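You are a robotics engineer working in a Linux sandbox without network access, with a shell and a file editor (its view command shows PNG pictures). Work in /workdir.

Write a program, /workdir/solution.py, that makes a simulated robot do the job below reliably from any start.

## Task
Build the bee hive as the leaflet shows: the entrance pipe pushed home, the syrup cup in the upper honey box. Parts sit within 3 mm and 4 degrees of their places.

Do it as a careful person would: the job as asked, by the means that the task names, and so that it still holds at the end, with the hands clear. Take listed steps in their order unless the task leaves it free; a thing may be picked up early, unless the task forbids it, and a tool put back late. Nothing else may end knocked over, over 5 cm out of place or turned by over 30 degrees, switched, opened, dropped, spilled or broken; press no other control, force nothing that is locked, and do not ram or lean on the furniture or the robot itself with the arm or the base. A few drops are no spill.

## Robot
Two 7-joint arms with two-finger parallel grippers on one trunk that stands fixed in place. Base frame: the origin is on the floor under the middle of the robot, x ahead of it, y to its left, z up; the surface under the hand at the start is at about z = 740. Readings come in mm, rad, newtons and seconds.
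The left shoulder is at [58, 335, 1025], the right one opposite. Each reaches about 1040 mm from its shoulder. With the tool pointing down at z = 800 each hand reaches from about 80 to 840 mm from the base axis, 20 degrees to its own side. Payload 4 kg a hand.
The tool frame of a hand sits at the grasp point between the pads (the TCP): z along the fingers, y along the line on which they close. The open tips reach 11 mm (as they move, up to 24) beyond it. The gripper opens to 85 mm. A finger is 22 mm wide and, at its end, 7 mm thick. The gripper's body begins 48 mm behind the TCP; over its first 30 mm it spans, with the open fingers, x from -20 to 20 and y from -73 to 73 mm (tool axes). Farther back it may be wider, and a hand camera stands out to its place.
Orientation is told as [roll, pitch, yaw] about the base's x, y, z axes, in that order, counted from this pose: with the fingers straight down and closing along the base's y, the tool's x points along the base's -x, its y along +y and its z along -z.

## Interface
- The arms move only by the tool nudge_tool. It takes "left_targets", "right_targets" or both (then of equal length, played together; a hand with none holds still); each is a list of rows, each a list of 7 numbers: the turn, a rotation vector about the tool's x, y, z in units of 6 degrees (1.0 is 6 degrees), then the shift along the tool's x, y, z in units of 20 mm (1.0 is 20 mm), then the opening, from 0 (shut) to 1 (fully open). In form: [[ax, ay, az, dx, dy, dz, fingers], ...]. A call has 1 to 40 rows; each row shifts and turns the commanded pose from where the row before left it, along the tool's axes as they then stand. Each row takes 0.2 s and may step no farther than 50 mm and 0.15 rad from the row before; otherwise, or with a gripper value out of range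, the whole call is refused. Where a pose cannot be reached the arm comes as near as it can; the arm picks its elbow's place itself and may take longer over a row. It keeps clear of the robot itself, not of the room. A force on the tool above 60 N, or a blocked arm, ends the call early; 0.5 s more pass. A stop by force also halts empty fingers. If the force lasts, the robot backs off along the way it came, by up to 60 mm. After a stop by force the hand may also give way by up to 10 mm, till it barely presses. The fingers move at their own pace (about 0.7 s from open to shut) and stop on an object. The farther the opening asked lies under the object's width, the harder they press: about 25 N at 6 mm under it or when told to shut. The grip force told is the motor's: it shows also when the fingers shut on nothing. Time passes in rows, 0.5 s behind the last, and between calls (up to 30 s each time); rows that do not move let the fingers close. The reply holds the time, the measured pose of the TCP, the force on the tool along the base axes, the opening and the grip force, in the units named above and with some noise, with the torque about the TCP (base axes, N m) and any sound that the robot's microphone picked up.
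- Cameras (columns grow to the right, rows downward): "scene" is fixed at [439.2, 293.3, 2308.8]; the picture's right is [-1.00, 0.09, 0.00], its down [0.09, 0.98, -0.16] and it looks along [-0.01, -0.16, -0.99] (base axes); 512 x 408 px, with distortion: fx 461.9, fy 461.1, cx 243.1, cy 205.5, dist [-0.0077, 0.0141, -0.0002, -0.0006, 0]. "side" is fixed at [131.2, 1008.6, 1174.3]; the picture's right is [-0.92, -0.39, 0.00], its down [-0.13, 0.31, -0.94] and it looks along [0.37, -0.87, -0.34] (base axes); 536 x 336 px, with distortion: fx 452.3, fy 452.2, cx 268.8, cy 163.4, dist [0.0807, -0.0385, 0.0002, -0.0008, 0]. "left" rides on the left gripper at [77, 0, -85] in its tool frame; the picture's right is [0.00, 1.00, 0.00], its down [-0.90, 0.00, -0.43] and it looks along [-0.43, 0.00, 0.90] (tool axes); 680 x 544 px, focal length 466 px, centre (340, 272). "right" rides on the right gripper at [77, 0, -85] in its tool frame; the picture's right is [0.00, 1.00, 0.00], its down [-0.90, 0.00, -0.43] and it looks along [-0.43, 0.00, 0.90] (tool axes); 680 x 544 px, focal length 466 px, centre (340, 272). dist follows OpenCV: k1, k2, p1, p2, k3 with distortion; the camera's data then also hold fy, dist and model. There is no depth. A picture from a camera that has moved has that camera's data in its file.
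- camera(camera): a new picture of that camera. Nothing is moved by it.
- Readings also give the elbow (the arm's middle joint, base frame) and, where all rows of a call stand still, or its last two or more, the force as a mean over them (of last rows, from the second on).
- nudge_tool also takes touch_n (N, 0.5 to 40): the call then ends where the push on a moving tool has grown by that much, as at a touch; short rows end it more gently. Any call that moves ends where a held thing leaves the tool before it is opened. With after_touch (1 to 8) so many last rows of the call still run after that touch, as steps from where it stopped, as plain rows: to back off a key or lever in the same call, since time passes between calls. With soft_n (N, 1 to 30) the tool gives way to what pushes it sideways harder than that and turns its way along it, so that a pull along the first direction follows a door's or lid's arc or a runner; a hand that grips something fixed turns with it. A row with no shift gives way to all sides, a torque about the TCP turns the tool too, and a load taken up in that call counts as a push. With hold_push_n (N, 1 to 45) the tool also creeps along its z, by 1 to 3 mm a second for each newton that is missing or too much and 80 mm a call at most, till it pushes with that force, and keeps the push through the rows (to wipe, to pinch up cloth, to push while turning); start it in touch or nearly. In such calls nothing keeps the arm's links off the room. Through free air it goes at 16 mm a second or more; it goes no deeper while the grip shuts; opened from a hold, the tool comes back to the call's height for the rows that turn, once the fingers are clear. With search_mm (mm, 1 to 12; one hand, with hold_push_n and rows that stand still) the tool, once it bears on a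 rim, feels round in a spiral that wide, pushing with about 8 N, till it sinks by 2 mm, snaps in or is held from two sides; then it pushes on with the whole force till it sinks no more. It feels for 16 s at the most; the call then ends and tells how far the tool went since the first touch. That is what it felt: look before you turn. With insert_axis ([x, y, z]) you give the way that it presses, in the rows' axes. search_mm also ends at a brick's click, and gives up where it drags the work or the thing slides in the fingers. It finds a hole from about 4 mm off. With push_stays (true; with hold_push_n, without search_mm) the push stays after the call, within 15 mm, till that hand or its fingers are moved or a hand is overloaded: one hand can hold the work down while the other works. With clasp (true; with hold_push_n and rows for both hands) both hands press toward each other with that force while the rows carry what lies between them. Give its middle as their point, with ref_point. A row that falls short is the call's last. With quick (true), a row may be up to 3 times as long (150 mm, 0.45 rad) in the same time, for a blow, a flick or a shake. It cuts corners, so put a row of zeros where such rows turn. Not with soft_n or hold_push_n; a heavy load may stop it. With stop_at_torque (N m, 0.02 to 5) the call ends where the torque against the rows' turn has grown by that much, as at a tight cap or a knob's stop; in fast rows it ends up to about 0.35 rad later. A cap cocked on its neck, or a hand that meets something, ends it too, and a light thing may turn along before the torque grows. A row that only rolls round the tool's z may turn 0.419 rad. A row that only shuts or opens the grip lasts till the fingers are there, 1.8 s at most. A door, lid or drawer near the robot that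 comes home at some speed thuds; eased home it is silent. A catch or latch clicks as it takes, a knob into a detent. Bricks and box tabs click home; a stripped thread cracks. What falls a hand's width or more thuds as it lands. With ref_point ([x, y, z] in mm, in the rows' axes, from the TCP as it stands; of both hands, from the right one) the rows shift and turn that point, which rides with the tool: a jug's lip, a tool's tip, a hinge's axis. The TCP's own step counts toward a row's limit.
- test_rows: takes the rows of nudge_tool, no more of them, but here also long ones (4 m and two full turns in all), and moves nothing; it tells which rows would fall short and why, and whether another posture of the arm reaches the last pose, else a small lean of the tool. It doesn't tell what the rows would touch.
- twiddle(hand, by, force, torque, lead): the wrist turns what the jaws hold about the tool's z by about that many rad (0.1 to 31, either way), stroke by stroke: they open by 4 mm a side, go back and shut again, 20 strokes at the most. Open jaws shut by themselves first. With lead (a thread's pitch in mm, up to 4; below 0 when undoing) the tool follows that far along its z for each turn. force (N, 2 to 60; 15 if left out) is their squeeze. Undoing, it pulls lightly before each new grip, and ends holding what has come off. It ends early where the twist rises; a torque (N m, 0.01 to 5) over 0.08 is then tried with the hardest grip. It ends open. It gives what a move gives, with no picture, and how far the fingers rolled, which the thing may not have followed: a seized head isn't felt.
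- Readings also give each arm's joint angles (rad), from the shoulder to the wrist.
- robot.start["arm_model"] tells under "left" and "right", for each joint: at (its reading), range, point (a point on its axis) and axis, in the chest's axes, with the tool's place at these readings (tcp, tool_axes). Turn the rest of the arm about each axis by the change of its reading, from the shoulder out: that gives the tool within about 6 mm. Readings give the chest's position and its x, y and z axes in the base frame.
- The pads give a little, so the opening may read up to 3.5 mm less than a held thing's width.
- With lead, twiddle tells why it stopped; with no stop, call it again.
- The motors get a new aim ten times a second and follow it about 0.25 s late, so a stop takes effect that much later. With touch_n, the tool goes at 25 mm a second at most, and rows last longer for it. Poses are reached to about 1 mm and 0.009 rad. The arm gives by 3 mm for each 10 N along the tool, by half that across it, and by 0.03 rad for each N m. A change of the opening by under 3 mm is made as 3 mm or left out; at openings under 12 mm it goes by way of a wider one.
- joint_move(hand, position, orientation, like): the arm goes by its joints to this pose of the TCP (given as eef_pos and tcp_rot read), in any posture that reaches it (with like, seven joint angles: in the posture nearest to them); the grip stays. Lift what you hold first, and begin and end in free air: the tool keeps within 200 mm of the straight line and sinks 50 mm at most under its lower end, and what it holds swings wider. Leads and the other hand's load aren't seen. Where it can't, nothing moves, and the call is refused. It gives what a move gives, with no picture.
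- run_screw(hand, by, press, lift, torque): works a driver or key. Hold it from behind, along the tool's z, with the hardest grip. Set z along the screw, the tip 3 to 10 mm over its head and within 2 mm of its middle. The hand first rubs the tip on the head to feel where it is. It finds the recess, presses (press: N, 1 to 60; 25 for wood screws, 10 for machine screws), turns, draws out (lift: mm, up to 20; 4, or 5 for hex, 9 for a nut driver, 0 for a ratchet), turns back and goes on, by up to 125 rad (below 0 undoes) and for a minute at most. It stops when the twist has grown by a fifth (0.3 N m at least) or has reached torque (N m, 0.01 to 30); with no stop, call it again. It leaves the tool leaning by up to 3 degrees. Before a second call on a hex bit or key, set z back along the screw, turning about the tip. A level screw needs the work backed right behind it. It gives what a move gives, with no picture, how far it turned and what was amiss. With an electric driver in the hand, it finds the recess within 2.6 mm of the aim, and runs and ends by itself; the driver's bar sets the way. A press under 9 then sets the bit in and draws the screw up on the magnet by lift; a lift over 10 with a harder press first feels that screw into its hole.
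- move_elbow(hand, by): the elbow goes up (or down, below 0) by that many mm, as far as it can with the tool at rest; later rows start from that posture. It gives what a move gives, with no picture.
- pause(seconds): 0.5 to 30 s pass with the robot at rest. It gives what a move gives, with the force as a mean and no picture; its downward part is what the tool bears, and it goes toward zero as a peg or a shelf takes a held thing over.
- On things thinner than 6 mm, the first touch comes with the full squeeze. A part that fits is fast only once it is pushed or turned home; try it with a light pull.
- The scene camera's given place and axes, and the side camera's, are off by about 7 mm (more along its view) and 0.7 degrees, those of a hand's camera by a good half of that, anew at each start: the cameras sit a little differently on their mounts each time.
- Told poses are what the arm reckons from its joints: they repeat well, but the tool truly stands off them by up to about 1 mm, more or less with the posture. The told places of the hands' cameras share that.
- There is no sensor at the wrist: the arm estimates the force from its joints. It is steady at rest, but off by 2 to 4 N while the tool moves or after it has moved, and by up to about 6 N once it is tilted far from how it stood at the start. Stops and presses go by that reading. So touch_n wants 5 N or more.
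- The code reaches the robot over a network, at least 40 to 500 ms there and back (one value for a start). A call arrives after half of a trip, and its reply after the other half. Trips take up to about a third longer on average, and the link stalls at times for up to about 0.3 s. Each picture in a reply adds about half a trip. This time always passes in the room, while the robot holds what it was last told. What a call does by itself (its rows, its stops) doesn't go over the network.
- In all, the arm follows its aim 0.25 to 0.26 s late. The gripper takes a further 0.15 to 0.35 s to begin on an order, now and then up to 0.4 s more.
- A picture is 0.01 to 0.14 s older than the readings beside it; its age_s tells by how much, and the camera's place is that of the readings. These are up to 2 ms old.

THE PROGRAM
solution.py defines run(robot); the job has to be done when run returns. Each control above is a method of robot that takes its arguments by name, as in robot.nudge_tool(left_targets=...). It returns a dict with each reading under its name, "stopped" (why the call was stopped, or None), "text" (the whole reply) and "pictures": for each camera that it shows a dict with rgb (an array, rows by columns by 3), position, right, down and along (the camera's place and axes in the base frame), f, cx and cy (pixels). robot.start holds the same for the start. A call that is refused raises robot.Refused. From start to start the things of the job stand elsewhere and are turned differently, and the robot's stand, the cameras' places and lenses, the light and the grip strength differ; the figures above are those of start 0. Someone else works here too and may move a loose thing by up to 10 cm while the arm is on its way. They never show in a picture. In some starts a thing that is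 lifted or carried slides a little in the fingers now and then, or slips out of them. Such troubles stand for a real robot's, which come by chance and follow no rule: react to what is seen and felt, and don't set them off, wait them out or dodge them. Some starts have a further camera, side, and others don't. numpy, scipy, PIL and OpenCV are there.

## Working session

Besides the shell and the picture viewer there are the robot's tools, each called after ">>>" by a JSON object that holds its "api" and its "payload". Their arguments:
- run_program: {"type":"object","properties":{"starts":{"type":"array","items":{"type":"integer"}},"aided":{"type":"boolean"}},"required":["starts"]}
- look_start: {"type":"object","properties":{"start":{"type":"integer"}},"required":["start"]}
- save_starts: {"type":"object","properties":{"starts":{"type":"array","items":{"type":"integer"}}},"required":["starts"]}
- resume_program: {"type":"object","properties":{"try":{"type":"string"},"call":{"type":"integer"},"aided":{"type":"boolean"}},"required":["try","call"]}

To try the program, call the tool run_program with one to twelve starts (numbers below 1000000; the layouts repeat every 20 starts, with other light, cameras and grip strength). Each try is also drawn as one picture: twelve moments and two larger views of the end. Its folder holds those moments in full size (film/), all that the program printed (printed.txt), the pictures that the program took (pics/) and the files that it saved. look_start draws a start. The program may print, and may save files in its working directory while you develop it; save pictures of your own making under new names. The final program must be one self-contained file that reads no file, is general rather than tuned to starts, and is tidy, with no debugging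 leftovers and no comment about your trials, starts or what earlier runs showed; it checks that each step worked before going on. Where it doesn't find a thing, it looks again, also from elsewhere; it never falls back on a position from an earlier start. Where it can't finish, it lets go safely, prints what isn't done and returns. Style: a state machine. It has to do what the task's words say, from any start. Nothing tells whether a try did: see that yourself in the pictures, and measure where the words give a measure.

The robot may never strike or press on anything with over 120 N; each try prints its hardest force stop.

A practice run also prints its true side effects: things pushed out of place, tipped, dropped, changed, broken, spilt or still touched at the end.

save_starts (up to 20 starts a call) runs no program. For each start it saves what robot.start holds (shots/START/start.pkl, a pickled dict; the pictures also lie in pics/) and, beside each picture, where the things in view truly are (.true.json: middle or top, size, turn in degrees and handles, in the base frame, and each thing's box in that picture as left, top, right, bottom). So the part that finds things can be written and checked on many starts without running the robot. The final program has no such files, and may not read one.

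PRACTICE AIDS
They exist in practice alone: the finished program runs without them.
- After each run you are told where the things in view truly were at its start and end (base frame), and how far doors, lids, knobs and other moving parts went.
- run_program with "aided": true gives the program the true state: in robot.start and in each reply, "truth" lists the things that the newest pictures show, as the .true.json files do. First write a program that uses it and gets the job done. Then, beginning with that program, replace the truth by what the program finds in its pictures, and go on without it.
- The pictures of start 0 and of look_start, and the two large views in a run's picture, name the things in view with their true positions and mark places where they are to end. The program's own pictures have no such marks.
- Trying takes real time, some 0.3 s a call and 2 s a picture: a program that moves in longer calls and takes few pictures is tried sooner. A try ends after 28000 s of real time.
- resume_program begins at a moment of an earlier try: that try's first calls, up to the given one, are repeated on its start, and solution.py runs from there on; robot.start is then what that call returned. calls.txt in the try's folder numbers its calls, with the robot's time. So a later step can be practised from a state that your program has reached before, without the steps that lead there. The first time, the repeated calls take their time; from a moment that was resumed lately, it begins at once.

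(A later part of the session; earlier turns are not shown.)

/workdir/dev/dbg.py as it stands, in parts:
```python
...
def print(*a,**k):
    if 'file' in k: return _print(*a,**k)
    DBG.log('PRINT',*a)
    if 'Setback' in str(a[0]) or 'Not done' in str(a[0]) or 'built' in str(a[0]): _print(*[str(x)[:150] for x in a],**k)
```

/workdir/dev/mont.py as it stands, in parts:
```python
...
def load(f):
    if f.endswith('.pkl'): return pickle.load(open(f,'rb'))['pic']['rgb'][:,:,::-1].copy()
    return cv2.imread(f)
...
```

```bash
cd /workdir && sed -n 300,600p src/g_build.py; cat dev/dbg.py dev/ed.py dev/vv.py build.py
```

```text
        return place @ inverse(self.held)

    def height_left(self):
        return (self.plan.arm.tool() @ self.held)[2, 3] - self.seat()[2, 3]

    def nearest_arm(self, point):
        return min(self.arms, key=lambda arm: norm(arm.shoulder - point))

    def make_plan(self, arm=None):
        """Plans the part's way to the hive, by a stopover where no single grip serves well."""
        kind, others, planner = self.part.kind, self.bodies(self.part), self.planner
        task = (kind, self.part.place, self.seats(), others, self.carrier().place if kind == "pipe" else None)
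        for _ in range(6):
            plan = direct = planner.plan(*task, favourite=arm)
            if (plan is None or plan.cost > 3) and not self.in_entrance():
                plan = planner.stopover(*task, limit=plan.cost - 1 if plan else np.inf, favourite=arm) or plan
            if plan is None:
                raise Setback(f"no grip reaches the {NAMES[kind]} and its place")
            self.plan, self.final = plan, plan is direct
            DBG.log("plan", kind, plan.arm.name, round(plan.cost, 2), self.final, np.round(split(plan.take)[1] / DEG), plan.hold is not None)  #dbg
            if plan.arm is not arm or planner.confirmed(plan, self.part.place, self.entry()):
                break
            planner.failed += [(plan.arm, plan.take)] * 4
        if arm not in (None, plan.arm):
            raise Setback("the other hand has to take over")

    # ------------------------------------------------------------ looking

    def sweep(self, spots):
        """Pictures of the whole table from high up."""
        views = []
        for arm in self.arms:
            self.send_to_rest(self.arms[arm is self.arms[0]])
            arm.set_fingers(OPEN)
            own = []
            for x, y, heading, lean in spots:
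                goal = viewing_pose((x, arm.side * y, self.table_z + 20), 440, arm.side * heading * DEG, lean * DEG)
                self.travel(arm, goal)
                own.append(arm.look())
                DBG.save(own[-1], "sweep")  #dbg
            if arm.table_tint is None:
                arm.table_tint = np.median([view.table_tint for view in own], axis=0)
            for view in own:
                view.table_tint = arm.table_tint
            self.send_to_rest(arm)
            views += own
        return views

    def look_at(self, arm, part, like=None, distance=250, again=False):
        """A picture of the part from a clear, easy pose; again asks for another side than the last time."""
        other, like = self.planner.other(arm), arm.aim if like is None else like
        target, others = part.middle() + HEIGHT[part.kind] / 2 * Z, self.bodies(part)
        options, outline = [], carry(part.place, part.shape.skin[::6]) + Z
        from_front = part is self.part and self.in_entrance()
        for k, lean, more in itertools.product(range(16), np.arange(0, 51, 10) * DEG, (0, 70, 140)):
            tool = viewing_pose(target, distance + more, split(like)[0] + k * np.pi / 8, lean)
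            turned = angle_between(tool, like)
            frontal = unit(target - carry(tool, CAMERA_AT)) @ part.place[:3, 1]
            options.append((2 * self.planner.effort(arm, tool, 0) + 0.4 * abs(turned - 1.2 * again) + lean ** 2
                            + more / 100 + 4 * from_front * max(0, 0.55 - frontal), tool))
        limit, best = np.inf, None
        for cost, tool in sorted(options, key=lambda option: option[0]):
            if cost >= limit:
                break
            cost += 3 * hidden(outline, carry(tool, CAMERA_AT), others).mean()
            if cost < limit and clear(carry(tool, hand_skin(OPEN)), self.bodies(), 22.0) \
                    and arm.distance(tool, other, other.rest) > 25:
                limit, best = cost, tool
        if best is None:
            raise Setback(f"the {arm.name} hand cannot get a view of the {NAMES[part.kind]}")
        self.send_to_rest(other)
        self.travel(arm, best, OPEN)
        view = arm.look()
        DBG.save(view, "at_" + part.kind)  #dbg
        return view

    def fit(self, view, part, start, spread, search):
        others = self.bodies(part)
        if self.held is not None and part is not self.part:
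            others.append((self.part.shape, self.plan.arm.tool() @ self.held))
        search = search[:2] if part.kind == "cup" and self.held is None else search
        return rate(view, part.kind, fit_shape(view, part.shape, start, spread, search, others), others)

    def move_to(self, part, place):
        """Notes a part's new pose; the hive moves as one."""
        change = levelled(place) @ inverse(part.place)
        for member in self.built if part in self.built else ():
            member.place = levelled(change @ member.place)
        if part not in self.built:
            part.place, part.sure = place, True

    def gauge_pipe(self, view):
        """Fits the pipe in the entrance; returns the fit and its step from home, taken at the pipe's neck."""
        home, axes = self.seats()[0] @ PIPE_NECK, steps_about(PIPE_NECK)
        spread = np.array([0.6, 3, 0.6, 0.02, 0.1, 0.03])[:, None] * axes
        starts = [home @ shift(y=-out) @ turn(PIPE_DROOP * X) @ turn(roll * Y) @ inverse(PIPE_NECK)
                  for out in (2, 10, 18) for roll in (0, -0.2, 0.2)]
        fit = max((self.fit(view, self.part, start, spread, np.array([[1], [5], [0.1]]) * axes[[0, 1, 4]])
                   for start in starts), key=lambda fit: fit.presence)
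        return fit, step_between(home, fit.place @ PIPE_NECK)

    def refine(self, view, part, reach=10.0, least=60):
        """Fits a part near where it is believed to be; returns whether it is there."""
        small = part.kind in ("cup", "pipe")
        if part is self.part and self.in_entrance():
            fit, miss = self.gauge_pipe(view)
            fit.place = self.seats()[0] @ shift(y=miss[1])
        else:
            spread = np.array([5, 5, 0.4 if small else 1.5, 0.003, 0.003, 0.1])
            turn_range = reach * (1.2 if small else 0.4) * DEG
            fit = self.fit(view, part, part.place, spread, level_search(reach, turn_range))
            if fit.presence < 0.65:
                wider = self.fit(view, part, part.place, spread, level_search(reach + 15, turn_range))
                fit = wider if wider.presence > fit.presence + 0.1 else fit
        DBG.fitted(self, part, fit)  #dbg
        if fit.presence < 0.5 or fit.count < (least / 2 if small else least):
            return False
        self.move_to(part, fit.place)
        return True

    def sight(self, arm, part, like=None, needed=True):
        """Measures a part from close by, searching for it if it is not where it was."""
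        for attempt in range(4):
            view = self.look_at(arm, part, like, again=attempt == 2)
            if self.refine(view, part):
                if part in self.loose:
                    others = self.bodies(part)
                    part.place = max(twins(part.kind, part.place), key=lambda twin: peg_evidence(
                        view, part.shape, twin, others) + 1.5 * (angle_between(twin, part.place) < 0.1))
                return self.glance(view, part)
            if not self.search(part, [view]) and attempt:
                wide = [self.look_at(arm, part, distance=420, again=k > 0) for k in range(2)]
                if not self.search(part, wide) and not self.search(part, self.sweep(FIRST_SWEEP + SECOND_SWEEP)):
                    break
            if self.planner.effort(arm, tool_pose(part.middle() + 150 * Z, 0, 0.5)) > 3:
                arm = self.nearest_arm(part.middle())
        part.sure = True
        if needed:
            raise Setback(f"the {NAMES[part.kind]} is not to be found")

    def search(self, part, views):
        """Looks through the pictures for a part that was moved or dropped; returns whether it is there."""
        together = self.built if part in self.built else [part]
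        known = [thing for thing in self.built + self.loose if thing not in together and thing.sure]
        found = recognise(views, [part.kind], part.place[2, 3] if part in self.built else self.table_z, known)
        DBG.log("search", part.kind, [(f.place[:3, 3].round(), round(f.worth, 2)) for f in found])  #dbg
        if found:
            self.move_to(part, found[0].place)
        return bool(found)

    def glance(self, view, sighted):
        """Notes which other loose parts in the picture are no longer where they were."""
        for part in self.loose:
            if part is not sighted and share_shown(view, part.kind, part.place, self.bodies(part)) > 0.75:
                fit = self.fit(view, part, part.place, FLAT_SPREAD, level_search(10, 4 * DEG))
                part.sure = fit.presence > 0.42
                if not part.sure: DBG.log("unsure", part.kind, round(fit.support, 2), round(fit.quality, 2))  #dbg

    def examine(self, arm, with_hive=False):
        """Measures how the part hangs in the hand, and checks that the hive is still below it."""
        self.check_grip(arm)
        other = self.planner.other(arm)
        view, part = arm.look([other.fingers()]), self.part
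        DBG.save(view, "held_" + part.kind)  #dbg
        start = arm.tool() @ self.held
        axes = steps_about(inverse(start) @ tool_pose(carry(arm.tool(), 15 * Z), split(arm.tool())[0]))
        sunk, slid = (0.3, 0.3, 4, 0.006, 0.05, 0.006), (4, 1, 5, 0.03, 0.06, 0.03)
        best, found = None, -1
        for spread, ranges in ((sunk, (1, 4, 0.04)), (sunk, (1, 14, 0.12)), (slid, (7, 12, 0.12)), (slid, (15, 15, 0.3))):
            if found < 0.62:
                fit = self.fit(view, part, start, np.array(spread)[:, None] * axes,
                               np.array(ranges)[:, None] * axes[[0, 2, 4]])
                if max(fit.support, fit.tag_support[PLAIN]) > found + 0.1:
                    best, found = fit, max(fit.support, fit.tag_support[PLAIN])
        DBG.inhand(self, best)  #dbg
        if found < 0.42:
            raise Setback(f"the {NAMES[part.kind]} does not hang in the hand as it should")
        self.held = inverse(arm.tool()) @ best.place
        if with_hive:
            carrier = self.carrier()
            fit = self.fit(view, carrier, carrier.place, np.array([2, 2, 1, 0.003, 0.003, 0.02]),
                           level_search(3, 0.02))
            DBG.fitted(self, carrier, fit)  #dbg
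            if fit.count > 25 and fit.support < 0.3:
                raise Setback("the hive is not where it was")
            if part.kind in ("cup", "pipe") and fit.support > 0.55 and fit.count > 90:
                self.move_to(carrier, fit.place)

    # ------------------------------------------------------------ moving

    def travel(self, arm, goal, opening=None):
        """Goes to the goal over everything on the table, with the fingers at the opening from half way up."""
        carrying = self.held is not None and arm is self.plan.arm
        skin = hand_skin(max(arm.gap(), opening or 0))
        if carrying:
            skin = np.vstack([skin, carry(self.held, self.part.shape.skin)])
        lowest = self.table_z + (80 if self.planner else 285)
        other, route, room = self.arms[arm is self.arms[0]], None, -np.inf
        detours = [[shift(*offset) @ end] for offset in 140 * circle(Z, 1, 8)[0] + 70 * Z for end in (goal, arm.aim)]
        for detour in [[]] + detours:
            if room < 30 and all(arm.strain(corner) < 1 for corner in detour):
                poses = arm.route([arm.aim, *detour, goal], skin, self.bodies(), lowest)
                rooms = np.sort([arm.distance(tool, other, other.tool()) for tool in poses])
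                if rooms[:3].mean() > room + 2:
                    route, room = poses, rooms[:3].mean()
                    if detour: DBG.log("detour", round(room))  #dbg
        if opening is not None and opening != arm.opening:
            if route[0][2, 3] > arm.aim[2, 3] + 1:
                arm.go(route[0])
            arm.opening = float(opening)
        arm.go(*route, pitch=25.0 if carrying else 40.0)

    def send_to_rest(self, arm):
        if norm(step_between(arm.aim, arm.rest)) > 6:
            try:
                self.travel(arm, arm.rest)
            except Setback:
                arm.move(raised(arm.tool(), max(0, arm.rest[2, 3] - arm.tool()[2, 3])))
                arm.unwind()

    def gripping(self, arm, part):
        return arm.opening < GRIPS[part.kind][0] and abs(arm.gap() - GRIPS[part.kind][0]) < 5

    def check_grip(self, arm):
        if not self.gripping(arm, self.part):
            raise Setback(f"the {NAMES[self.part.kind]} has left the hand")

    def take_hold(self, arm, part, grip):
        """Comes down on the part, after a last look from just above it, and closes the fingers."""
        self.travel(arm, raised(part.place @ grip, HOVER), opening_for(part.kind))
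        view = arm.look([self.planner.other(arm).fingers()])
        DBG.save(view, "over_" + part.kind)  #dbg
        if not self.refine(view, part, 4.0, 40):
            raise Setback(f"the {NAMES[part.kind]} is not where it was")
        for height in (28, 12, 0):
            if arm.creep(raised(part.place @ grip, height), 12) and (arm.tool() - part.place @ grip)[2, 3] > 3:
                raise Setback(f"the fingers met something on their way to the {NAMES[part.kind]}")
        arm.set_fingers(max(0, GRIPS[part.kind][0] - 12))
        arm.play([arm.aim])
        DBG.log("gap", arm.gap(), "F", arm.force().round(0), DBG.fmt(step_between(part.place @ grip, arm.tool())))  #dbg
        if not self.gripping(arm, part):
            raise Setback(f"the fingers did not close on the {NAMES[part.kind]}")

    def let_go(self, arm):
        """Opens a hand that is low or shut, and lifts it clear."""
        if self.held is not None and arm is self.plan.arm:
            self.held, opening = None, opening_for(self.part.kind)
        elif arm.opening < GRIPS["nest"][0]:
            opening = opening_for("nest")
            arm.move(arm.tool())
        else:
            return
        arm.set_fingers(opening)
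        arm.go(raised(arm.aim, 30), pitch=8.0)

    def slide_in(self, arm, first_force):
        """Pushes the pipe along its hole in small steps, and eases off again; returns whether it is inside.

        first_force is the most that is tried before the tip has entered.
        """
        holder, seat = self.planner.other(arm), self.seat()
        anchor, axis, free_force = inverse(holder.tool()) @ seat, seat[:3, 1], arm.force()
        along = np.concatenate([axis @ arm.aim[:3, :3], np.zeros(3)])
        last_force = min(45, 9 + 9 * self.setbacks)
        home, lead = seat, step_between(seat, arm.tool() @ self.held)[1]
        while lead < 30:
            lead += 3
            goal = self.tool_for(home @ shift(y=lead))
            stopped = arm.move(nudged(goal, arm.bias), pitch=1.5)
            self.check_grip(arm)
            miss = step_between(arm.tool(), goal)
            arm.bias = arm.bias + 0.4 * (miss - (miss @ along) * along)
            home = holder.tool() @ anchor if self.plan.hold is not None else seat
            out, push = -step_between(home, arm.tool() @ self.held)[1], (free_force - arm.force()) @ axis
            DBG.log(f"<{out:.1f} {push:.0f}N>", end="")  #dbg
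            if stopped or push > (first_force if out > 20 else 45 if out > 4 else last_force) or out < -5:
                break
        arm.bias = arm.bias - (arm.bias @ along) * along
        arm.move(nudged(self.tool_for(home @ shift(y=-out)), arm.bias), pitch=2.0)
        self.move_to(self.carrier(), (holder.tool() @ anchor if self.plan.hold is not None else seat) @ inverse(PIPE_HOME))
        return out < 18


def run(robot):
    Builder(robot).run()


import pickle, time as _time
class _Dbg:
    KIND={'hive floor':'floor','nest box':'nest','brood box':'brood','honey box':'honey','syrup cup':'cup','inner cover':'cover','hive roof':'roof','entrance pipe':'pipe'}
    def __init__(s): s.n=0; s.f=None; s.truth=None; s.t=0; s.b=None; s.calls=0; s.last=None
    def log(s,*a,end='\n'):
        if s.f is None: s.f=open('log.txt','w')
        print('   ',*a,end=end,file=s.f,flush=True)
    def fmt(s,v): return '['+' '.join(f'{x:.1f}' for x in v*np.array([1,1,1,57.3,57.3,57.3])[:len(v)])+']'
    def state(s,b,st): s.b=b; s.log(f"\n== {st.__name__} {b.part.kind if b.part else ''} t={s.t} call={s.calls} cpu={_time.process_time():.0f}")
    def reply(s,arm,control,r):
        s.calls+=1; s.t=r.get('t',s.t)
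        if r.get('truth') and control=='camera': s.truth=r['truth']
        if control=='camera': s.last=(r['pictures'][arm.name],{k:v for k,v in arm.reading.items() if k not in('pictures','arm_model')})
        if r.get('stopped'): s.log('STOP',arm.name,r['stopped'][:160])
        for l in r['text'].split('\n'):
            if any(w in l for w in('sound','heard','click','thud','fell short','falls short','felt')): s.log('TEXT',l[:200])
    def save(s,view,name):
        s.n+=1; b=s.b; pic=dict(s.last[0]); pic['rgb']=cv2.imencode('.png',np.ascontiguousarray(pic['rgb']))[1].tobytes()
        pickle.dump({'truth':s.truth,'pic':pic,'read':s.last[1],'hand':view.hand,'camera':view.camera,'tint':view.table_tint,'held':b.held,'table_z':b.table_z,
                     'things':[(t.kind,t.place,t is b.part,t in b.built) for t in b.things()]},open(f'v{s.n:03d}_{name}.pkl','wb'))
        if name!='sweep': s.log(f'pic {s.n} {name} {view.hand} call={s.calls}')
    def true(s,kind,place):
        c=[t for t in s.truth or [] if s.KIND.get(t['name'])==kind]
        if not c: return ''
        off={'floor':(0,-17.5),'pipe':(0,12.5)}.get(kind,(0,0)); m=carry(place,(*off,HEIGHT[kind]/2)); t=min(c,key=lambda t:norm(np.array(t['centre'])-m))
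        return f"true-est {s.fmt(np.r_[np.array(t['centre'][:2])-m[:2],t['foot_top_z'][0]-place[2,3]])} yaw {wrap(t['yaw']*DEG-yaw_of(place))/DEG:.1f} tilt {t['tilt']}"
    def fitted(s,b,part,fit): s.log('fit',part.kind,s.fmt(step_between(part.place,fit.place)),f'sup {fit.support:.2f} p {fit.presence:.2f} n {fit.count}',s.true(part.kind,fit.place))
    def inhand(s,b,fit):
        if fit.place is None: return s.log('inhand none')
        T=b.plan.arm.tool(); d=inverse(T)@fit.place@inverse(b.held)
        s.log('inhand',b.part.kind,s.fmt(step_between(np.eye(4),d)),f'sup {fit.support:.2f} n {fit.count}',s.true(b.part.kind,fit.place))
    def aligned(s,b): s.log('aligned',s.fmt(step_between(b.entry(),b.plan.arm.tool()@b.held)),'bias',s.fmt(b.plan.arm.bias))
    def errors(s,b): s.log('built',[(t['name'][:5],[int(x) for x in t['centre']],int(t['yaw']),t['tilt']) for t in s.truth or [] if norm(np.array(t['centre'][:2])-b.built[0].place[:2,3])<100])
DBG=_Dbg()
_print=print
def print(*a,**k):
    if 'file' in k: return _print(*a,**k)
    DBG.log('PRINT',*a)
    if 'Setback' in str(a[0]) or 'Not done' in str(a[0]) or 'built' in str(a[0]): _print(*[str(x)[:150] for x in a],**k)
def sub(f,a,b,n=1):
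    f='/workdir/src/'+f if not f.startswith('/') else f
    s=open(f).read(); assert s.count(a)>=1,(f,a); assert n==0 or s.count(a)==1,(f,'many',a); open(f,'w').write(s.replace(a,b))
def cut(f,start,end,new):
    f='/workdir/src/'+f; s=open(f).read(); assert s.count(start)==1,(f,start,s.count(start)); i=s.index(start); j=s.index(end,i+1) if end else len(s); open(f,'w').write(s[:i]+new+s[j:])
exec(open('/workdir/dev/vp.py').read())
import os
def loadv(f):
    p=pickle.load(open(f,'rb')); pic=dict(p['pic']); pic['rgb']=cv2.imdecode(np.frombuffer(pic['rgb'],np.uint8),1)
    v=View(pic,p['hand'],table_tint=p['tint']); v.camera=p['camera']; v.rgb=pic['rgb']; v.p=p; v.file=f
    v.tool=tool_of(p['read'],p['hand'])
    v.hiders=[(finger_shape(int(np.clip(round(p['read'][h+'_finger_gap']),0,85))),tool_of(p['read'],h)) for h in HANDS]
    v.things=[]
    for k,T,cur,built in p['things']:
        if cur and p['held'] is not None and 'held' in f: T=v.tool@p['held']
        v.things.append((k,T,cur,built))
    return v
def vfile(run,n): return glob.glob(f'/workdir/runs/{run}/v{n:03d}_*.pkl')[0]
def mont(ims,cols,out):
    h=max(i.shape[0] for i in ims); w=max(i.shape[1] for i in ims)
    ims=[cv2.copyMakeBorder(i,0,h-i.shape[0],0,w-i.shape[1],0) for i in ims]
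    while len(ims)%cols: ims.append(ims[0]*0)
    cv2.imwrite(out,np.vstack([np.hstack(ims[r:r+cols]) for r in range(0,len(ims),cols)]))
if __name__=='__main__' and len(sys.argv)>2 and sys.argv[0].endswith('vv.py'):
    ims=[]; run=sys.argv[1]
    over=not any(a=='raw' for a in sys.argv)
    for a in sys.argv[2:]:
        if a=='raw': continue
        if ':' in a: run,a=a.split(':')
        v=loadv(vfile(run,int(a))); B=[(SHAPES[k],T) for k,T,_,_ in v.things]
        im=draw(v,[(s,T,[b for b in B if b[1] is not T]) for s,T in B] if over else [],s=1,gain=1.3)
        cv2.putText(im,run[4:]+' '+os.path.basename(v.file)[:-4],(5,18),0,0.6,(0,255,0),1); ims.append(im)
    mont(ims,min(len(ims),2 if len(ims)<=4 else 3),'/tmp/m.png')
import sys,glob
s=''.join(open(f).read() for f in sorted(glob.glob('/workdir/src/*.py')))
if len(sys.argv)>1 and sys.argv[1]=='final':
    s=''.join(l for l in s.splitlines(True) if not l.rstrip().endswith('#dbg'))
else:
    s+=open('/workdir/dev/dbg.py').read()
open('/workdir/solution.py','w').write(s); compile(s,'solution.py','exec'); print(len(s.splitlines()),'lines')
```

```bash
cd /workdir && grep -n "cover" runs/019_start7/log.txt | head -60; cat runs/019_start7/printed.txt | head -30
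```

```text
86:== recover pipe t=237.7 call=117 cpu=30
128:== recover pipe t=317.8 call=161 cpu=32
170:== recover pipe t=400.9 call=206 cpu=35
225:== recover brood t=487.5 call=258 cpu=38
377:    plan cover left 0.06 True [0. 0. 0.] False
379:== inspect cover t=678.8 call=373 cpu=53
382:    pic 86 at_cover left call=377
383:    fit cover [-0.4 -0.2 -1.1 0.0 -0.0 -0.0] sup 0.92 p 0.92 n 169 true-est [0.5 0.1 0.1] yaw -0.3 tilt 0
384:    plan cover left 0.05 True [0. 0. 0.] False
386:    plan cover left 0.05 True [0. 0. 0.] False
388:    plan cover left 0.05 True [ 0.  0. -0.] False
390:    plan cover left 0.05 True [0. 0. 0.] False
392:    plan cover left 0.05 True [0. 0. 0.] False
394:    plan cover left 0.05 True [ 0.  0. -0.] False
397:== pick cover t=687.1 call=377 cpu=54
406:== recover cover t=691.2 call=379 cpu=54
408:== choose cover t=691.2 call=379 cpu=54
409:    pic 87 at_cover left call=382
410:    fit cover [0.2 0.0 -0.1 0.0 -0.0 -0.0] sup 0.93 p 0.93 n 170 true-est [0.4 -0.1 0.2] yaw -0.3 tilt 0
411:    plan cover left 0.05 True [ 0.  0. -0.] False
413:== inspect cover t=694.0 call=382 cpu=54
416:    pic 89 at_cover left call=386
417:    fit cover [-0.2 0.1 0.1 0.0 -0.0 -0.0] sup 0.94 p 0.94 n 169 true-est [0.6 0.1 0.0] yaw -0.2 tilt 0
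418:    plan cover left 0.05 True [ 0.  0. -0.] False
420:    plan cover left 0.05 True [ 0.  0. -0.] False
422:    plan cover left 0.06 True [ 0. 10.  0.] False
424:== pick cover t=705.5 call=386 cpu=55
425:    pic 90 over_cover left call=388
426:    fit cover [0.1 -0.3 0.2 -0.0 0.0 0.0] sup 0.91 p 0.91 n 127 true-est [0.2 0.1 -0.1] yaw -0.3 tilt 0
428:    pic 91 held_cover left call=396
429:    inhand cover [-0.3 0.2 -0.2 -0.0 -0.1 -0.0] sup 0.77 n 101 true-est [-0.0 0.5 -0.2] yaw -0.2 tilt 0
431:== bring cover t=719.6 call=396 cpu=55
432:    pic 92 held_cover left call=398
433:    inhand cover [0.8 0.3 7.2 -0.1 -3.5 0.6] sup 0.36 n 101 true-est [0.0 -0.4 -0.6] yaw -1.6 tilt 1
434:    PRINT Setback: the inner cover does not hang in the hand as it should
436:== recover cover t=725.9 call=398 cpu=55
438:== put_aside cover t=725.9 call=398 cpu=55
440:== bring cover t=725.9 call=398 cpu=55
441:    pic 93 held_cover left call=400
442:    inhand cover [-1.2 -0.3 2.9 0.1 3.1 0.3] sup 0.31 n 101 true-est [0.8 0.8 -4.1] yaw -1.8 tilt 1
443:    PRINT Setback: the inner cover does not hang in the hand as it should
445:== recover cover t=732.9 call=400 cpu=55
447:== put_aside cover t=732.9 call=400 cpu=55
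449:== bring cover t=732.9 call=400 cpu=55
450:    pic 94 held_cover left call=402
451:    inhand cover [-1.2 -0.1 2.8 0.0 3.3 0.3] sup 0.33 n 99 true-est [-0.2 0.7 -4.0] yaw -1.7 tilt 1
452:    PRINT Setback: the inner cover does not hang in the hand as it should
454:== recover cover t=734.9 call=402 cpu=55
456:== put_aside cover t=734.9 call=402 cpu=55
458:== bring cover t=734.9 call=402 cpu=55
459:    pic 95 held_cover left call=404
460:    inhand cover [-1.2 -0.2 2.8 0.1 3.3 0.4] sup 0.32 n 100 true-est [-0.0 0.1 -4.5] yaw -1.7 tilt 1
461:    PRINT Setback: the inner cover does not hang in the hand as it should
463:== recover cover t=736.8 call=404 cpu=56
465:== put_aside cover t=736.8 call=404 cpu=56
467:== bring cover t=736.8 call=404 cpu=56
468:    pic 96 held_cover left call=406
469:    inhand cover [-1.2 -0.1 2.8 0.0 3.3 0.3] sup 0.33 n 99 true-est [0.6 0.2 -4.2] yaw -1.7 tilt 1
470:    PRINT Setback: the inner cover does not hang in the hand as it should
472:== recover cover t=738.8 call=406 cpu=56
Setback: the entrance pipe does not sit right
Setback: the entrance pipe does not sit right
Setback: the entrance pipe does not sit right
Setback: the brood box is not where it was
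Setback: the left hand falls short of its place
Setback: the inner cover does not hang in the hand as it should
Setback: the inner cover does not hang in the hand as it should
Setback: the inner cover does not hang in the hand as it should
Setback: the inner cover does not hang in the hand as it should
Setback: the inner cover does not hang in the hand as it should
Setback: the inner cover does not hang in the hand as it should
Setback: the inner cover does not hang in the hand as it should
Not done: inner cover, roof.
```

```bash
cd /workdir && export OMP_NUM_THREADS=1 && sed -n 366,432p runs/019_start7/log.txt | cut -c1-400; python3 dev/vv.py 019_start7 91 92 93 94
```

```text
    
== release cup t=672.2 call=367 cpu=53
    
== verify cup t=676.3 call=370 cpu=53
    pic 84 at_cup left call=373
    fit honey [-0.1 1.9 -0.4 -0.0 -0.0 0.0] sup 0.76 p 0.76 n 231 true-est [-0.0 -0.8 -0.1] yaw 0.1 tilt 0
    verify [0.9 0.9 1.2 0.5 -0.3 0.1] 0.92 82 true-est [-0.1 0.1 -0.4] yaw -114.9 tilt 0
    PRINT The syrup cup is in place.
    built [('hive ', [566, 140, 757], -87, 0), ('nest ', [583, 141, 793], -86, 0), ('brood', [583, 141, 838], -86, 0), ('honey', [584, 140, 906], -86, 0), ('honey', [584, 141, 874], -86, 0), ('syrup', [585, 141, 900], -156, 0), ('entra', [518, 137, 785], -86, 4)]
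    
== choose  t=678.8 call=373 cpu=53
    plan cover left 0.06 True [0. 0. 0.] False
    
== inspect cover t=678.8 call=373 cpu=53
    pic 85 at_honey left call=375
    fit honey [0.3 0.1 0.7 -0.0 -0.1 0.1] sup 0.80 p 0.80 n 282 true-est [-0.1 -0.5 -0.7] yaw 0.0 tilt 0
    pic 86 at_cover left call=377
    fit cover [-0.4 -0.2 -1.1 0.0 -0.0 -0.0] sup 0.92 p 0.92 n 169 true-est [0.5 0.1 0.1] yaw -0.3 tilt 0
    plan cover left 0.05 True [0. 0. 0.] False
    left hand would fall short: row 1, 2, 3, 4, 5 (row 1: joint 1 at its end (1 is at the shoulder); short by 44.0 mm and 0.087 rad; another posture of the arm reaches the last pose)
    plan cover left 0.05 True [0. 0. 0.] False
    left hand would fall short: row 2, 3, 4, 5, 6 (row 2: joint 1 at its end (1 is at the shoulder); short by 45.0 mm and 0.227 rad; another posture of the arm reaches the last pose)
    plan cover left 0.05 True [ 0.  0. -0.] False
    left hand would fall short: row 2, 3, 4, 5, 6 (row 2: joint 1 at its end (1 is at the shoulder); short by 47.0 mm and 0.419 rad; another posture of the arm reaches the last pose)
    plan cover left 0.05 True [0. 0. 0.] False
    left hand would fall short: row 2, 3, 4, 5, 6, 7 (row 2: joint 1 at its end (1 is at the shoulder); short by 16.0 mm and 0.192 rad; another posture of the arm reaches the last pose)
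    plan cover left 0.05 True [0. 0. 0.] False
    left hand would fall short: row 3, 4, 5, 6, 7, 8, 9, 10, 11 (row 3: joint 1 at its end (1 is at the shoulder); short by 6.0 mm and 0.209 rad; another posture of the arm reaches the last pose)
    plan cover left 0.05 True [ 0.  0. -0.] False
    left hand would fall short: row 2, 3, 4, 5, 6, 7 (row 2: joint 1 at its end (1 is at the shoulder); short by 15.0 mm and 0.192 rad; another posture of the arm reaches the last pose)
    
== pick cover t=687.1 call=377 cpu=54
    : [463.1, 283.9, 1137.0]
left hand out of reach, approached as far as the arm can: row 1 (row 1: joint 1 at its end (1 is at the shoulder); short by 8.0 mm and 0.087 rad)
right_eef_pos: [327.1, -429.2, 1089.4]
right_tcp_rot: [0.002, -0.002, 2.787]
right_force: [-0.9, -0.3, -0.2]
right_moment: [0.15, [-3.058, -1.285, -1.557, 1.126, -1.36, 1.616, 0.511]
    PRINT Setback: the left hand falls short of its place
    
== recover cover t=691.2 call=379 cpu=54
    
== choose cover t=691.2 call=379 cpu=54
    pic 87 at_cover left call=382
    fit cover [0.2 0.0 -0.1 0.0 -0.0 -0.0] sup 0.93 p 0.93 n 170 true-est [0.4 -0.1 0.2] yaw -0.3 tilt 0
    plan cover left 0.05 True [ 0.  0. -0.] False
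    
== inspect cover t=694.0 call=382 cpu=54
    pic 88 at_honey left call=384
    fit honey [-0.1 0.0 -0.8 -0.1 0.0 0.1] sup 0.83 p 0.83 n 274 true-est [-0.1 -0.6 0.0] yaw -0.0 tilt 0
    pic 89 at_cover left call=386
    fit cover [-0.2 0.1 0.1 0.0 -0.0 -0.0] sup 0.94 p 0.94 n 169 true-est [0.6 0.1 0.0] yaw -0.2 tilt 0
    plan cover left 0.05 True [ 0.  0. -0.] False
    left hand would fall short: row 1, 2, 3, 4, 5 (row 1: joint 1 at its end (1 is at the shoulder); short by 64.0 mm and 0.122 rad; another posture of the arm reaches the last pose)
    plan cover left 0.05 True [ 0.  0. -0.] False
    left hand would fall short: row 2, 3, 4, 5, 6 (row 2: joint 1 at its end (1 is at the shoulder); short by 58.0 mm and 0.297 rad; another posture of the arm reaches the last pose)
    plan cover left 0.06 True [ 0. 10.  0.] False
    
== pick cover t=705.5 call=386 cpu=55
    pic 90 over_cover left call=388
    fit cover [0.1 -0.3 0.2 -0.0 0.0 0.0] sup 0.91 p 0.91 n 127 true-est [0.2 0.1 -0.1] yaw -0.3 tilt 0
    gap 21.6 F [-1.  1.  1.] [0.3 0.1 0.1 -0.1 0.0 -0.0]
    pic 91 held_cover left call=396
    inhand cover [-0.3 0.2 -0.2 -0.0 -0.1 -0.0] sup 0.77 n 101 true-est [-0.0 0.5 -0.2] yaw -0.2 tilt 0
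    
== bring cover t=719.6 call=396 cpu=55
    pic 92 held_cover left call=398
```

View /tmp/m.png

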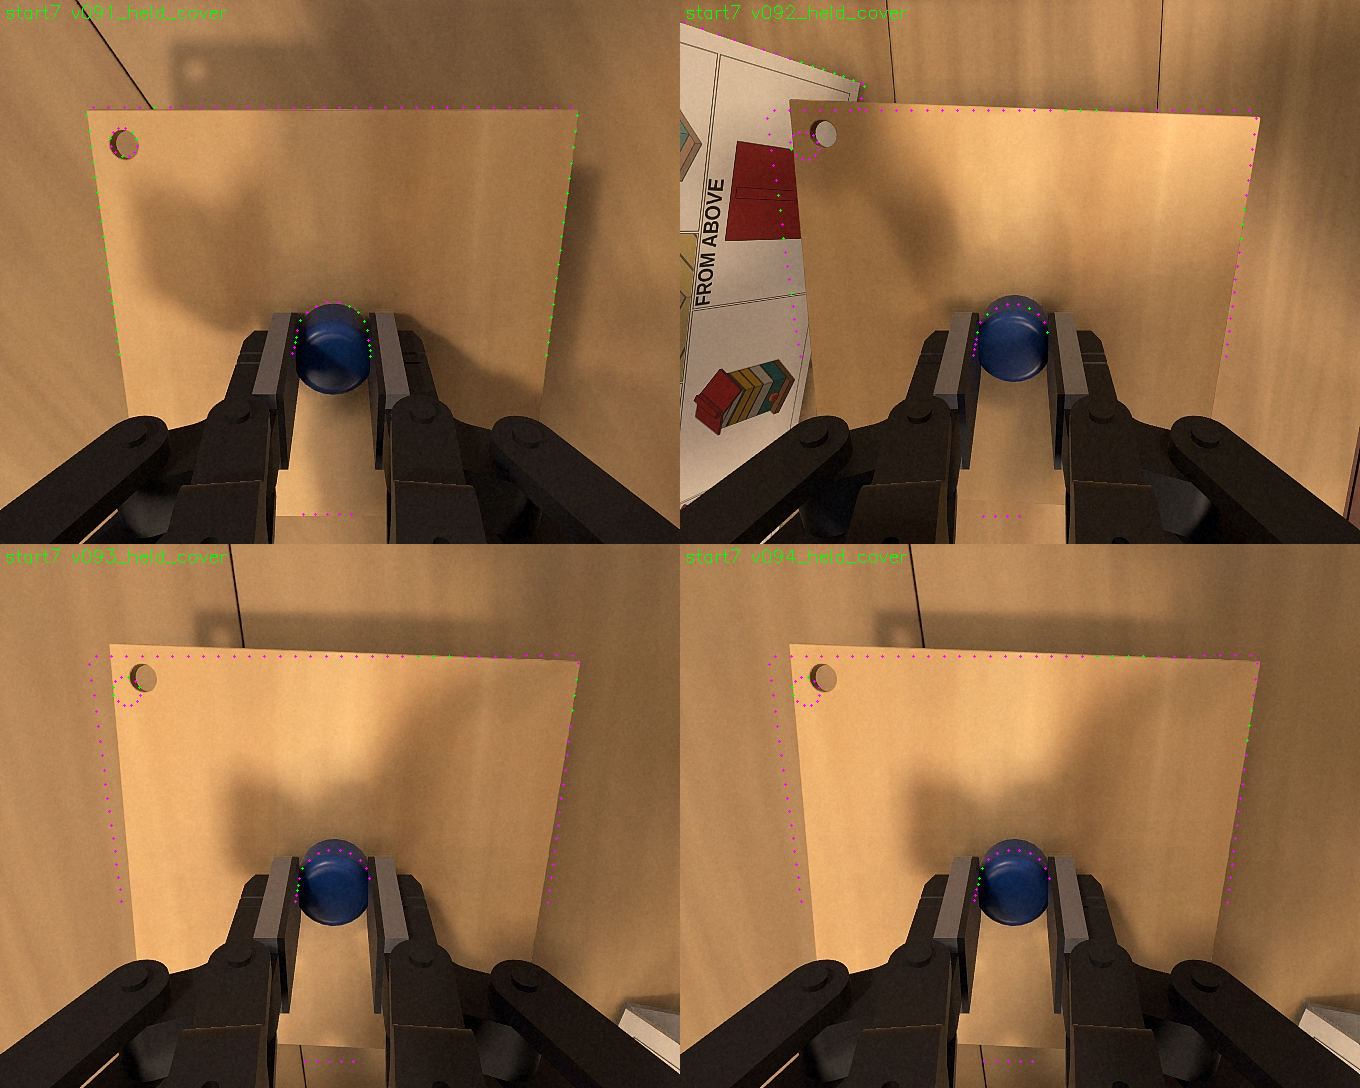

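```bash
cd /workdir && for d in runs/019_start*; do echo -n "$d: "; grep "    built" $d/log.txt | python3 -c "
import sys,re
o=[]
for l in sys.stdin:
    b=eval(l.strip()[6:]); p=[x for x in b if x[0]=='entra']
    o.append(str(p[0][3]) if p else '-')
print(' '.join(o),end='  ')
"; grep -A3 "== verify pipe" $d/log.txt | grep "    verify" | cut -c1-120 | tail -1; done; python3 - <<'E'
import pickle,glob
f=sorted(glob.glob('/workdir/runs/019_start8/v*_at_pipe.pkl'))[-1]
p=pickle.load(open(f,'rb'))
for t in p['truth']: 
    if 'pipe' in t['name'] or 'nest' in t['name']: print(t)
E
```

```text
runs/019_start1: -      verify [0.4 3.2 0.5 4.1 0.8 1.4] 0.12 86 true-est [38.2 -6.5 -32.9] yaw -4.5 tilt 20
runs/019_start10: - 4 4 4 4 4 4 4  runs/019_start11: - 4 4 4 4 4 4 4  runs/019_start12: - 4 4 4 4 4 4 4  runs/019_start13: - 4 4 4 4 4 4 4  runs/019_start3: - 4 4 4 4 4 4 4  runs/019_start4: - 4 4 4 4 4 4 4  runs/019_start5: - 4 4 4 4 4 4 4  runs/019_start6: - 4 4 4 4 4 4 4  runs/019_start7: - 4 4 4 4 4  runs/019_start8: - 4 12 12 12 12 12 12  runs/019_start9: - 4 4 4 4 4 4 4      verify [0.3 -1.0 0.3 3.9 0.1 -0.1] 0.88 84 true-est [-0.7 0.3 -1.8] yaw 0.3 tilt 4
{'name': 'nest box', 'centre': [483.0, -85.0, 793.0], 'size': [130.0, 130.0, 63.0], 'yaw': -179.0, 'tilt': 0, 'foot_top_z': [762.0, 825.0]}
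{'name': 'entrance pipe', 'centre': [482.0, -20.0, 785.0], 'size': [24.0, 47.0, 24.0], 'yaw': -179.0, 'tilt': 4, 'foot_top_z': [772.0, 799.0]}
```

```bash
cd /workdir && awk '/== brace pipe/,/== choose/' runs/019_start1/log.txt | head -60 | cut -c1-330; echo; awk '/== verify pipe/,0' runs/019_start8/log.txt | grep -v "^ *$" | head -50 | cut -c1-250
```

```text
== brace pipe t=239.3 call=111 cpu=43
    pic 35 over_nest right call=113
    fit nest [0.3 -1.5 0.4 0.1 0.1 0.1] sup 0.82 p 0.82 n 198 true-est [-0.6 -0.1 -0.4] yaw -0.1 tilt 0
    gap 18.1 F [-3. -2.  4.] [0.6 -0.0 -0.7 0.0 -0.0 -0.0]
    
== push_home pipe t=253.8 call=119 cpu=43
    pic 36 held_pipe left call=120
    inhand pipe [-0.0 -0.3 -0.1 0.0 0.0 0.0] sup 0.63 n 98 true-est [1.4 -0.0 1.0] yaw -0.1 tilt 2
    fit nest [0.0 0.4 0.1 -0.0 0.0 -0.2] sup 0.66 p 0.54 n 13 true-est [0.8 -0.0 -0.5] yaw 0.1 tilt 0
    pic 37 held_pipe left call=123
    inhand pipe [-0.2 0.2 0.6 -0.1 -0.0 0.0] sup 0.63 n 98 true-est [1.8 0.2 1.7] yaw -0.1 tilt 2
    fit nest [-0.5 0.7 0.1 0.0 -0.0 -0.1] sup 0.85 p 0.85 n 15 true-est [1.1 0.5 -0.5] yaw 0.0 tilt 0
    aligned [-0.5 -0.8 0.4 -0.4 -0.0 -0.0] bias [-2.4 -1.8 3.4 0.5 -0.6 0.1]
    <30.6 -1N>    <27.6 -1N>    <24.7 -0N>    <22.8 2N>    <22.7 6N>    <22.5 10N>    <22.9 13N>    <22.9 15N>    pic 38 held_pipe left call=135
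    inhand pipe [-0.1 -0.1 0.8 -0.1 -0.1 0.1] sup 0.64 n 98 true-est [2.6 -0.1 2.2] yaw 0.5 tilt 2
    fit nest [-1.1 -1.1 -0.1 -0.0 -0.0 -0.2] sup 0.83 p 0.83 n 12 true-est [1.8 -0.1 0.6] yaw 0.6 tilt 0
    pic 39 held_pipe left call=138
    inhand pipe [-0.1 -0.1 -0.1 -0.0 0.1 0.0] sup 0.65 n 98 true-est [1.7 0.5 1.9] yaw 0.5 tilt 2
    fit nest [-1.1 -1.3 -0.0 -0.0 -0.0 -0.2] sup 0.79 p 0.79 n 14 true-est [1.6 -0.1 0.5] yaw 0.6 tilt 0
    aligned [-0.4 -0.3 -0.1 -0.3 -0.1 -0.1] bias [-1.9 -1.7 3.4 0.4 -0.3 -0.1]
    <31.0 -0N>    <27.3 0N>    <25.5 1N>    <25.6 7N>    <25.7 10N>    <25.7 14N>    <25.2 17N>    <25.3 19N>    <25.0 23N>    <21.3 26N>    pic 40 held_pipe left call=152
    inhand pipe [6.1 0.1 -0.0 0.3 -4.9 -0.4] sup 0.65 n 100 true-est [1.9 0.5 -0.2] yaw -0.3 tilt 7
    fit nest [1.9 1.3 0.3 -0.0 0.0 0.5] sup 0.26 p 0.26 n 17 true-est [11.9 -4.5 1.6] yaw -1.1 tilt 0
    pic 41 held_pipe left call=155
    inhand pipe [-0.1 -0.2 0.5 -0.0 -0.2 -0.0] sup 0.63 n 88 true-est [1.6 0.6 0.8] yaw -0.5 tilt 3
    fit nest [-0.9 2.4 0.5 -0.0 -0.0 -0.4] sup 0.33 p 0.33 n 17 true-est [13.6 -2.5 1.4] yaw -0.1 tilt 0
    aligned [-0.6 -1.1 1.0 -0.3 0.1 0.1] bias [-3.4 -2.4 3.2 0.6 -0.5 0.2]
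    <33.7 3N>    <34.3 7N>    <33.9 9N>    <34.4 15N>    <33.5 18N>    <33.0 22N>    <31.0 24N>    <27.4 24N>    <24.7 24N>    <21.2 24N>    <17.9 23N>    <13.6 22N>    <12.3 25N>    <12.3 28N>    <12.2 32N>    <12.3 35N>    <12.3 35N>    <12.6 36N>    <12.7 37N>    <13.0 40N>    STOP left stopped in row 8 (left hand): the arm w
    <13.3 2N>    
== release pipe t=352.3 call=183 cpu=44
    
== verify pipe t=357.0 call=186 cpu=44
    pic 42 at_pipe left call=190
    fit nest [-9.1 -6.3 -0.5 0.0 0.0 -0.4] sup 0.24 p 0.10 n 336 true-est [-46.2 4.0 0.9] yaw 2.2 tilt 7
    verify [0.4 3.2 0.5 4.1 0.8 1.4] 0.12 86 true-est [38.2 -6.5 -32.9] yaw -4.5 tilt 20
    pic 43 at_pipe left call=192
    fit nest [9.2 -6.7 0.2 0.0 0.1 -0.1] sup 0.23 p 0.10 n 312 true-est [-42.5 -13.9 0.1] yaw 1.9 tilt 7
    verify [0.1 3.9 0.4 3.7 -9.1 -0.3] 0.13 84 true-est [38.9 -6.1 -33.1] yaw -2.9 tilt 20
    PRINT Setback: the entrance pipe does not sit right
    
== recover pipe t=368.2 call=192 cpu=45
    
== choose pipe t=368.2 call=192 cpu=45

== verify pipe t=220.0 call=110 cpu=27
    detour -61
    detour -41
    detour 20
    pic 28 at_pipe right call=114
    fit nest [-1.0 0.5 0.1 -0.0 0.0 -0.1] sup 0.84 p 0.84 n 350 true-est [-0.3 -1.0 0.3] yaw -0.3 tilt 0
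    verify [-0.1 -0.9 0.2 3.7 0.1 -0.1] 0.91 84 true-est [0.2 -0.4 -0.7] yaw -0.3 tilt 4
    PRINT The entrance pipe is in place.
    built [('hive ', [483, -67, 757], -178, 0), ('nest ', [483, -85, 793], -179, 0), ('entra', [482, -20, 785], -179, 4)]
== choose  t=229.9 call=114 cpu=27
    plan brood right 0.05 True [0. 0. 0.] False
== inspect brood t=229.9 call=114 cpu=27
    pic 29 at_nest right call=116
    fit nest [-0.2 0.1 0.0 -0.0 0.0 0.1] sup 0.82 p 0.82 n 370 true-est [-0.4 -0.9 0.3] yaw -0.4 tilt 0
    pic 30 at_brood right call=118
    fit brood [-0.5 -0.2 0.5 0.0 0.2 -0.0] sup 0.84 p 0.84 n 409 true-est [-0.2 -1.1 -0.6] yaw -0.3 tilt 0
    plan brood right 0.05 True [0. 0. 0.] False
== pick brood t=237.6 call=118 cpu=28
    pic 31 over_brood right call=120
    fit brood [0.0 0.1 -0.2 -0.0 0.1 -0.0] sup 0.88 p 0.88 n 278 true-est [-0.2 -1.0 -0.4] yaw -0.3 tilt 0
    gap 18.0 F [ 1. -0. -0.] [0.5 0.0 -0.2 -0.1 0.2 -0.2]
    pic 32 held_brood right call=128
    inhand brood [-0.0 -0.1 -0.2 -0.0 -0.1 0.0] sup 0.84 n 167 true-est [-0.0 -0.3 -0.4] yaw -0.5 tilt 0
== bring brood t=250.9 call=128 cpu=28
    pic 33 held_brood right call=130
    inhand brood [0.4 -0.1 3.7 0.3 -1.9 -0.1] sup 0.81 n 169 true-est [-0.2 -0.7 -4.8] yaw 0.1 tilt 3
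    fit nest [1.2 -2.3 1.0 0.0 -0.1 1.1] sup 0.62 p 0.62 n 177 true-est [-0.2 -0.2 -0.7] yaw -0.5 tilt 0
== set_down brood t=255.3 call=130 cpu=28
    aligned [-0.4 -1.0 20.4 -0.1 0.4 -0.1] bias [0.6 2.2 4.1 -0.6 -0.2 -0.2]
    STOP right stopped in row 6 (right hand): the force on the tool changed by as much as was asked; the commanded pose now lies on the row's line, as far along as the tool go
    left 14.1 F [-0. -0.  3.]
    pic 34 held_brood right call=136
    inhand brood [-2.0 -0.0 5.9 -0.3 6.1 0.1] sup 0.86 n 196 true-est [-0.9 -0.8 -7.1] yaw -0.4 tilt 5
    fit nest [1.7 -2.1 0.9 0.0 0.0 -0.1] sup 0.53 p 0.31 n 125 true-est [2.4 -0.0 -0.6] yaw 1.7 tilt 0
    aligned [-0.4 -0.2 17.7 -0.1 0.2 -0.3] bias [-1.6 0.8 -0.4 0.2 0.3 0.2]
    STOP right stopped in row 7 (right hand): the force on the tool changed by as much as was asked; the commanded pose now lies on the row's line, as far along as the tool go
    STOP right stopped in row 2 (right hand): it sank and bears again, or is held from two sides; the commanded pose is now the measured one
    left 0.5 F [-0. -2.  1.]
== release brood t=277.7 call=141 cpu=28
== verify brood t=281.9 call=144 cpu=28
    pic 35 at_brood right call=147
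    verify [1.4 -1.8 1.7 -0.5 0.4 1.2] 0.79 409 true-est [0.1 -0.6 -1.2] yaw 0.4 tilt 0
    PRINT The brood box is in place.
    built [('hive ', [482, -66, 757], -177, 0), ('nest ', [482, -83, 793], -177, 0), ('brood', [482, -83, 838], -177, 0), ('entra', [479, -17, 785], -175, 12)]
== choose  t=285.0 call=147 cpu=29
    plan honey right 0.21 True [ 0. 10. -0.] False
== inspect honey t=285.0 call=147 cpu=29
    pic 36 at_brood right call=149
    fit brood [0.9 -0.3 -0.6 -0.0 0.1 0.2] sup 0.78 p 0.78 n 384 true-est [0.9 -0.9 -0.5] yaw 0.2 tilt 0
    pic 37 at_honey right call=151
```

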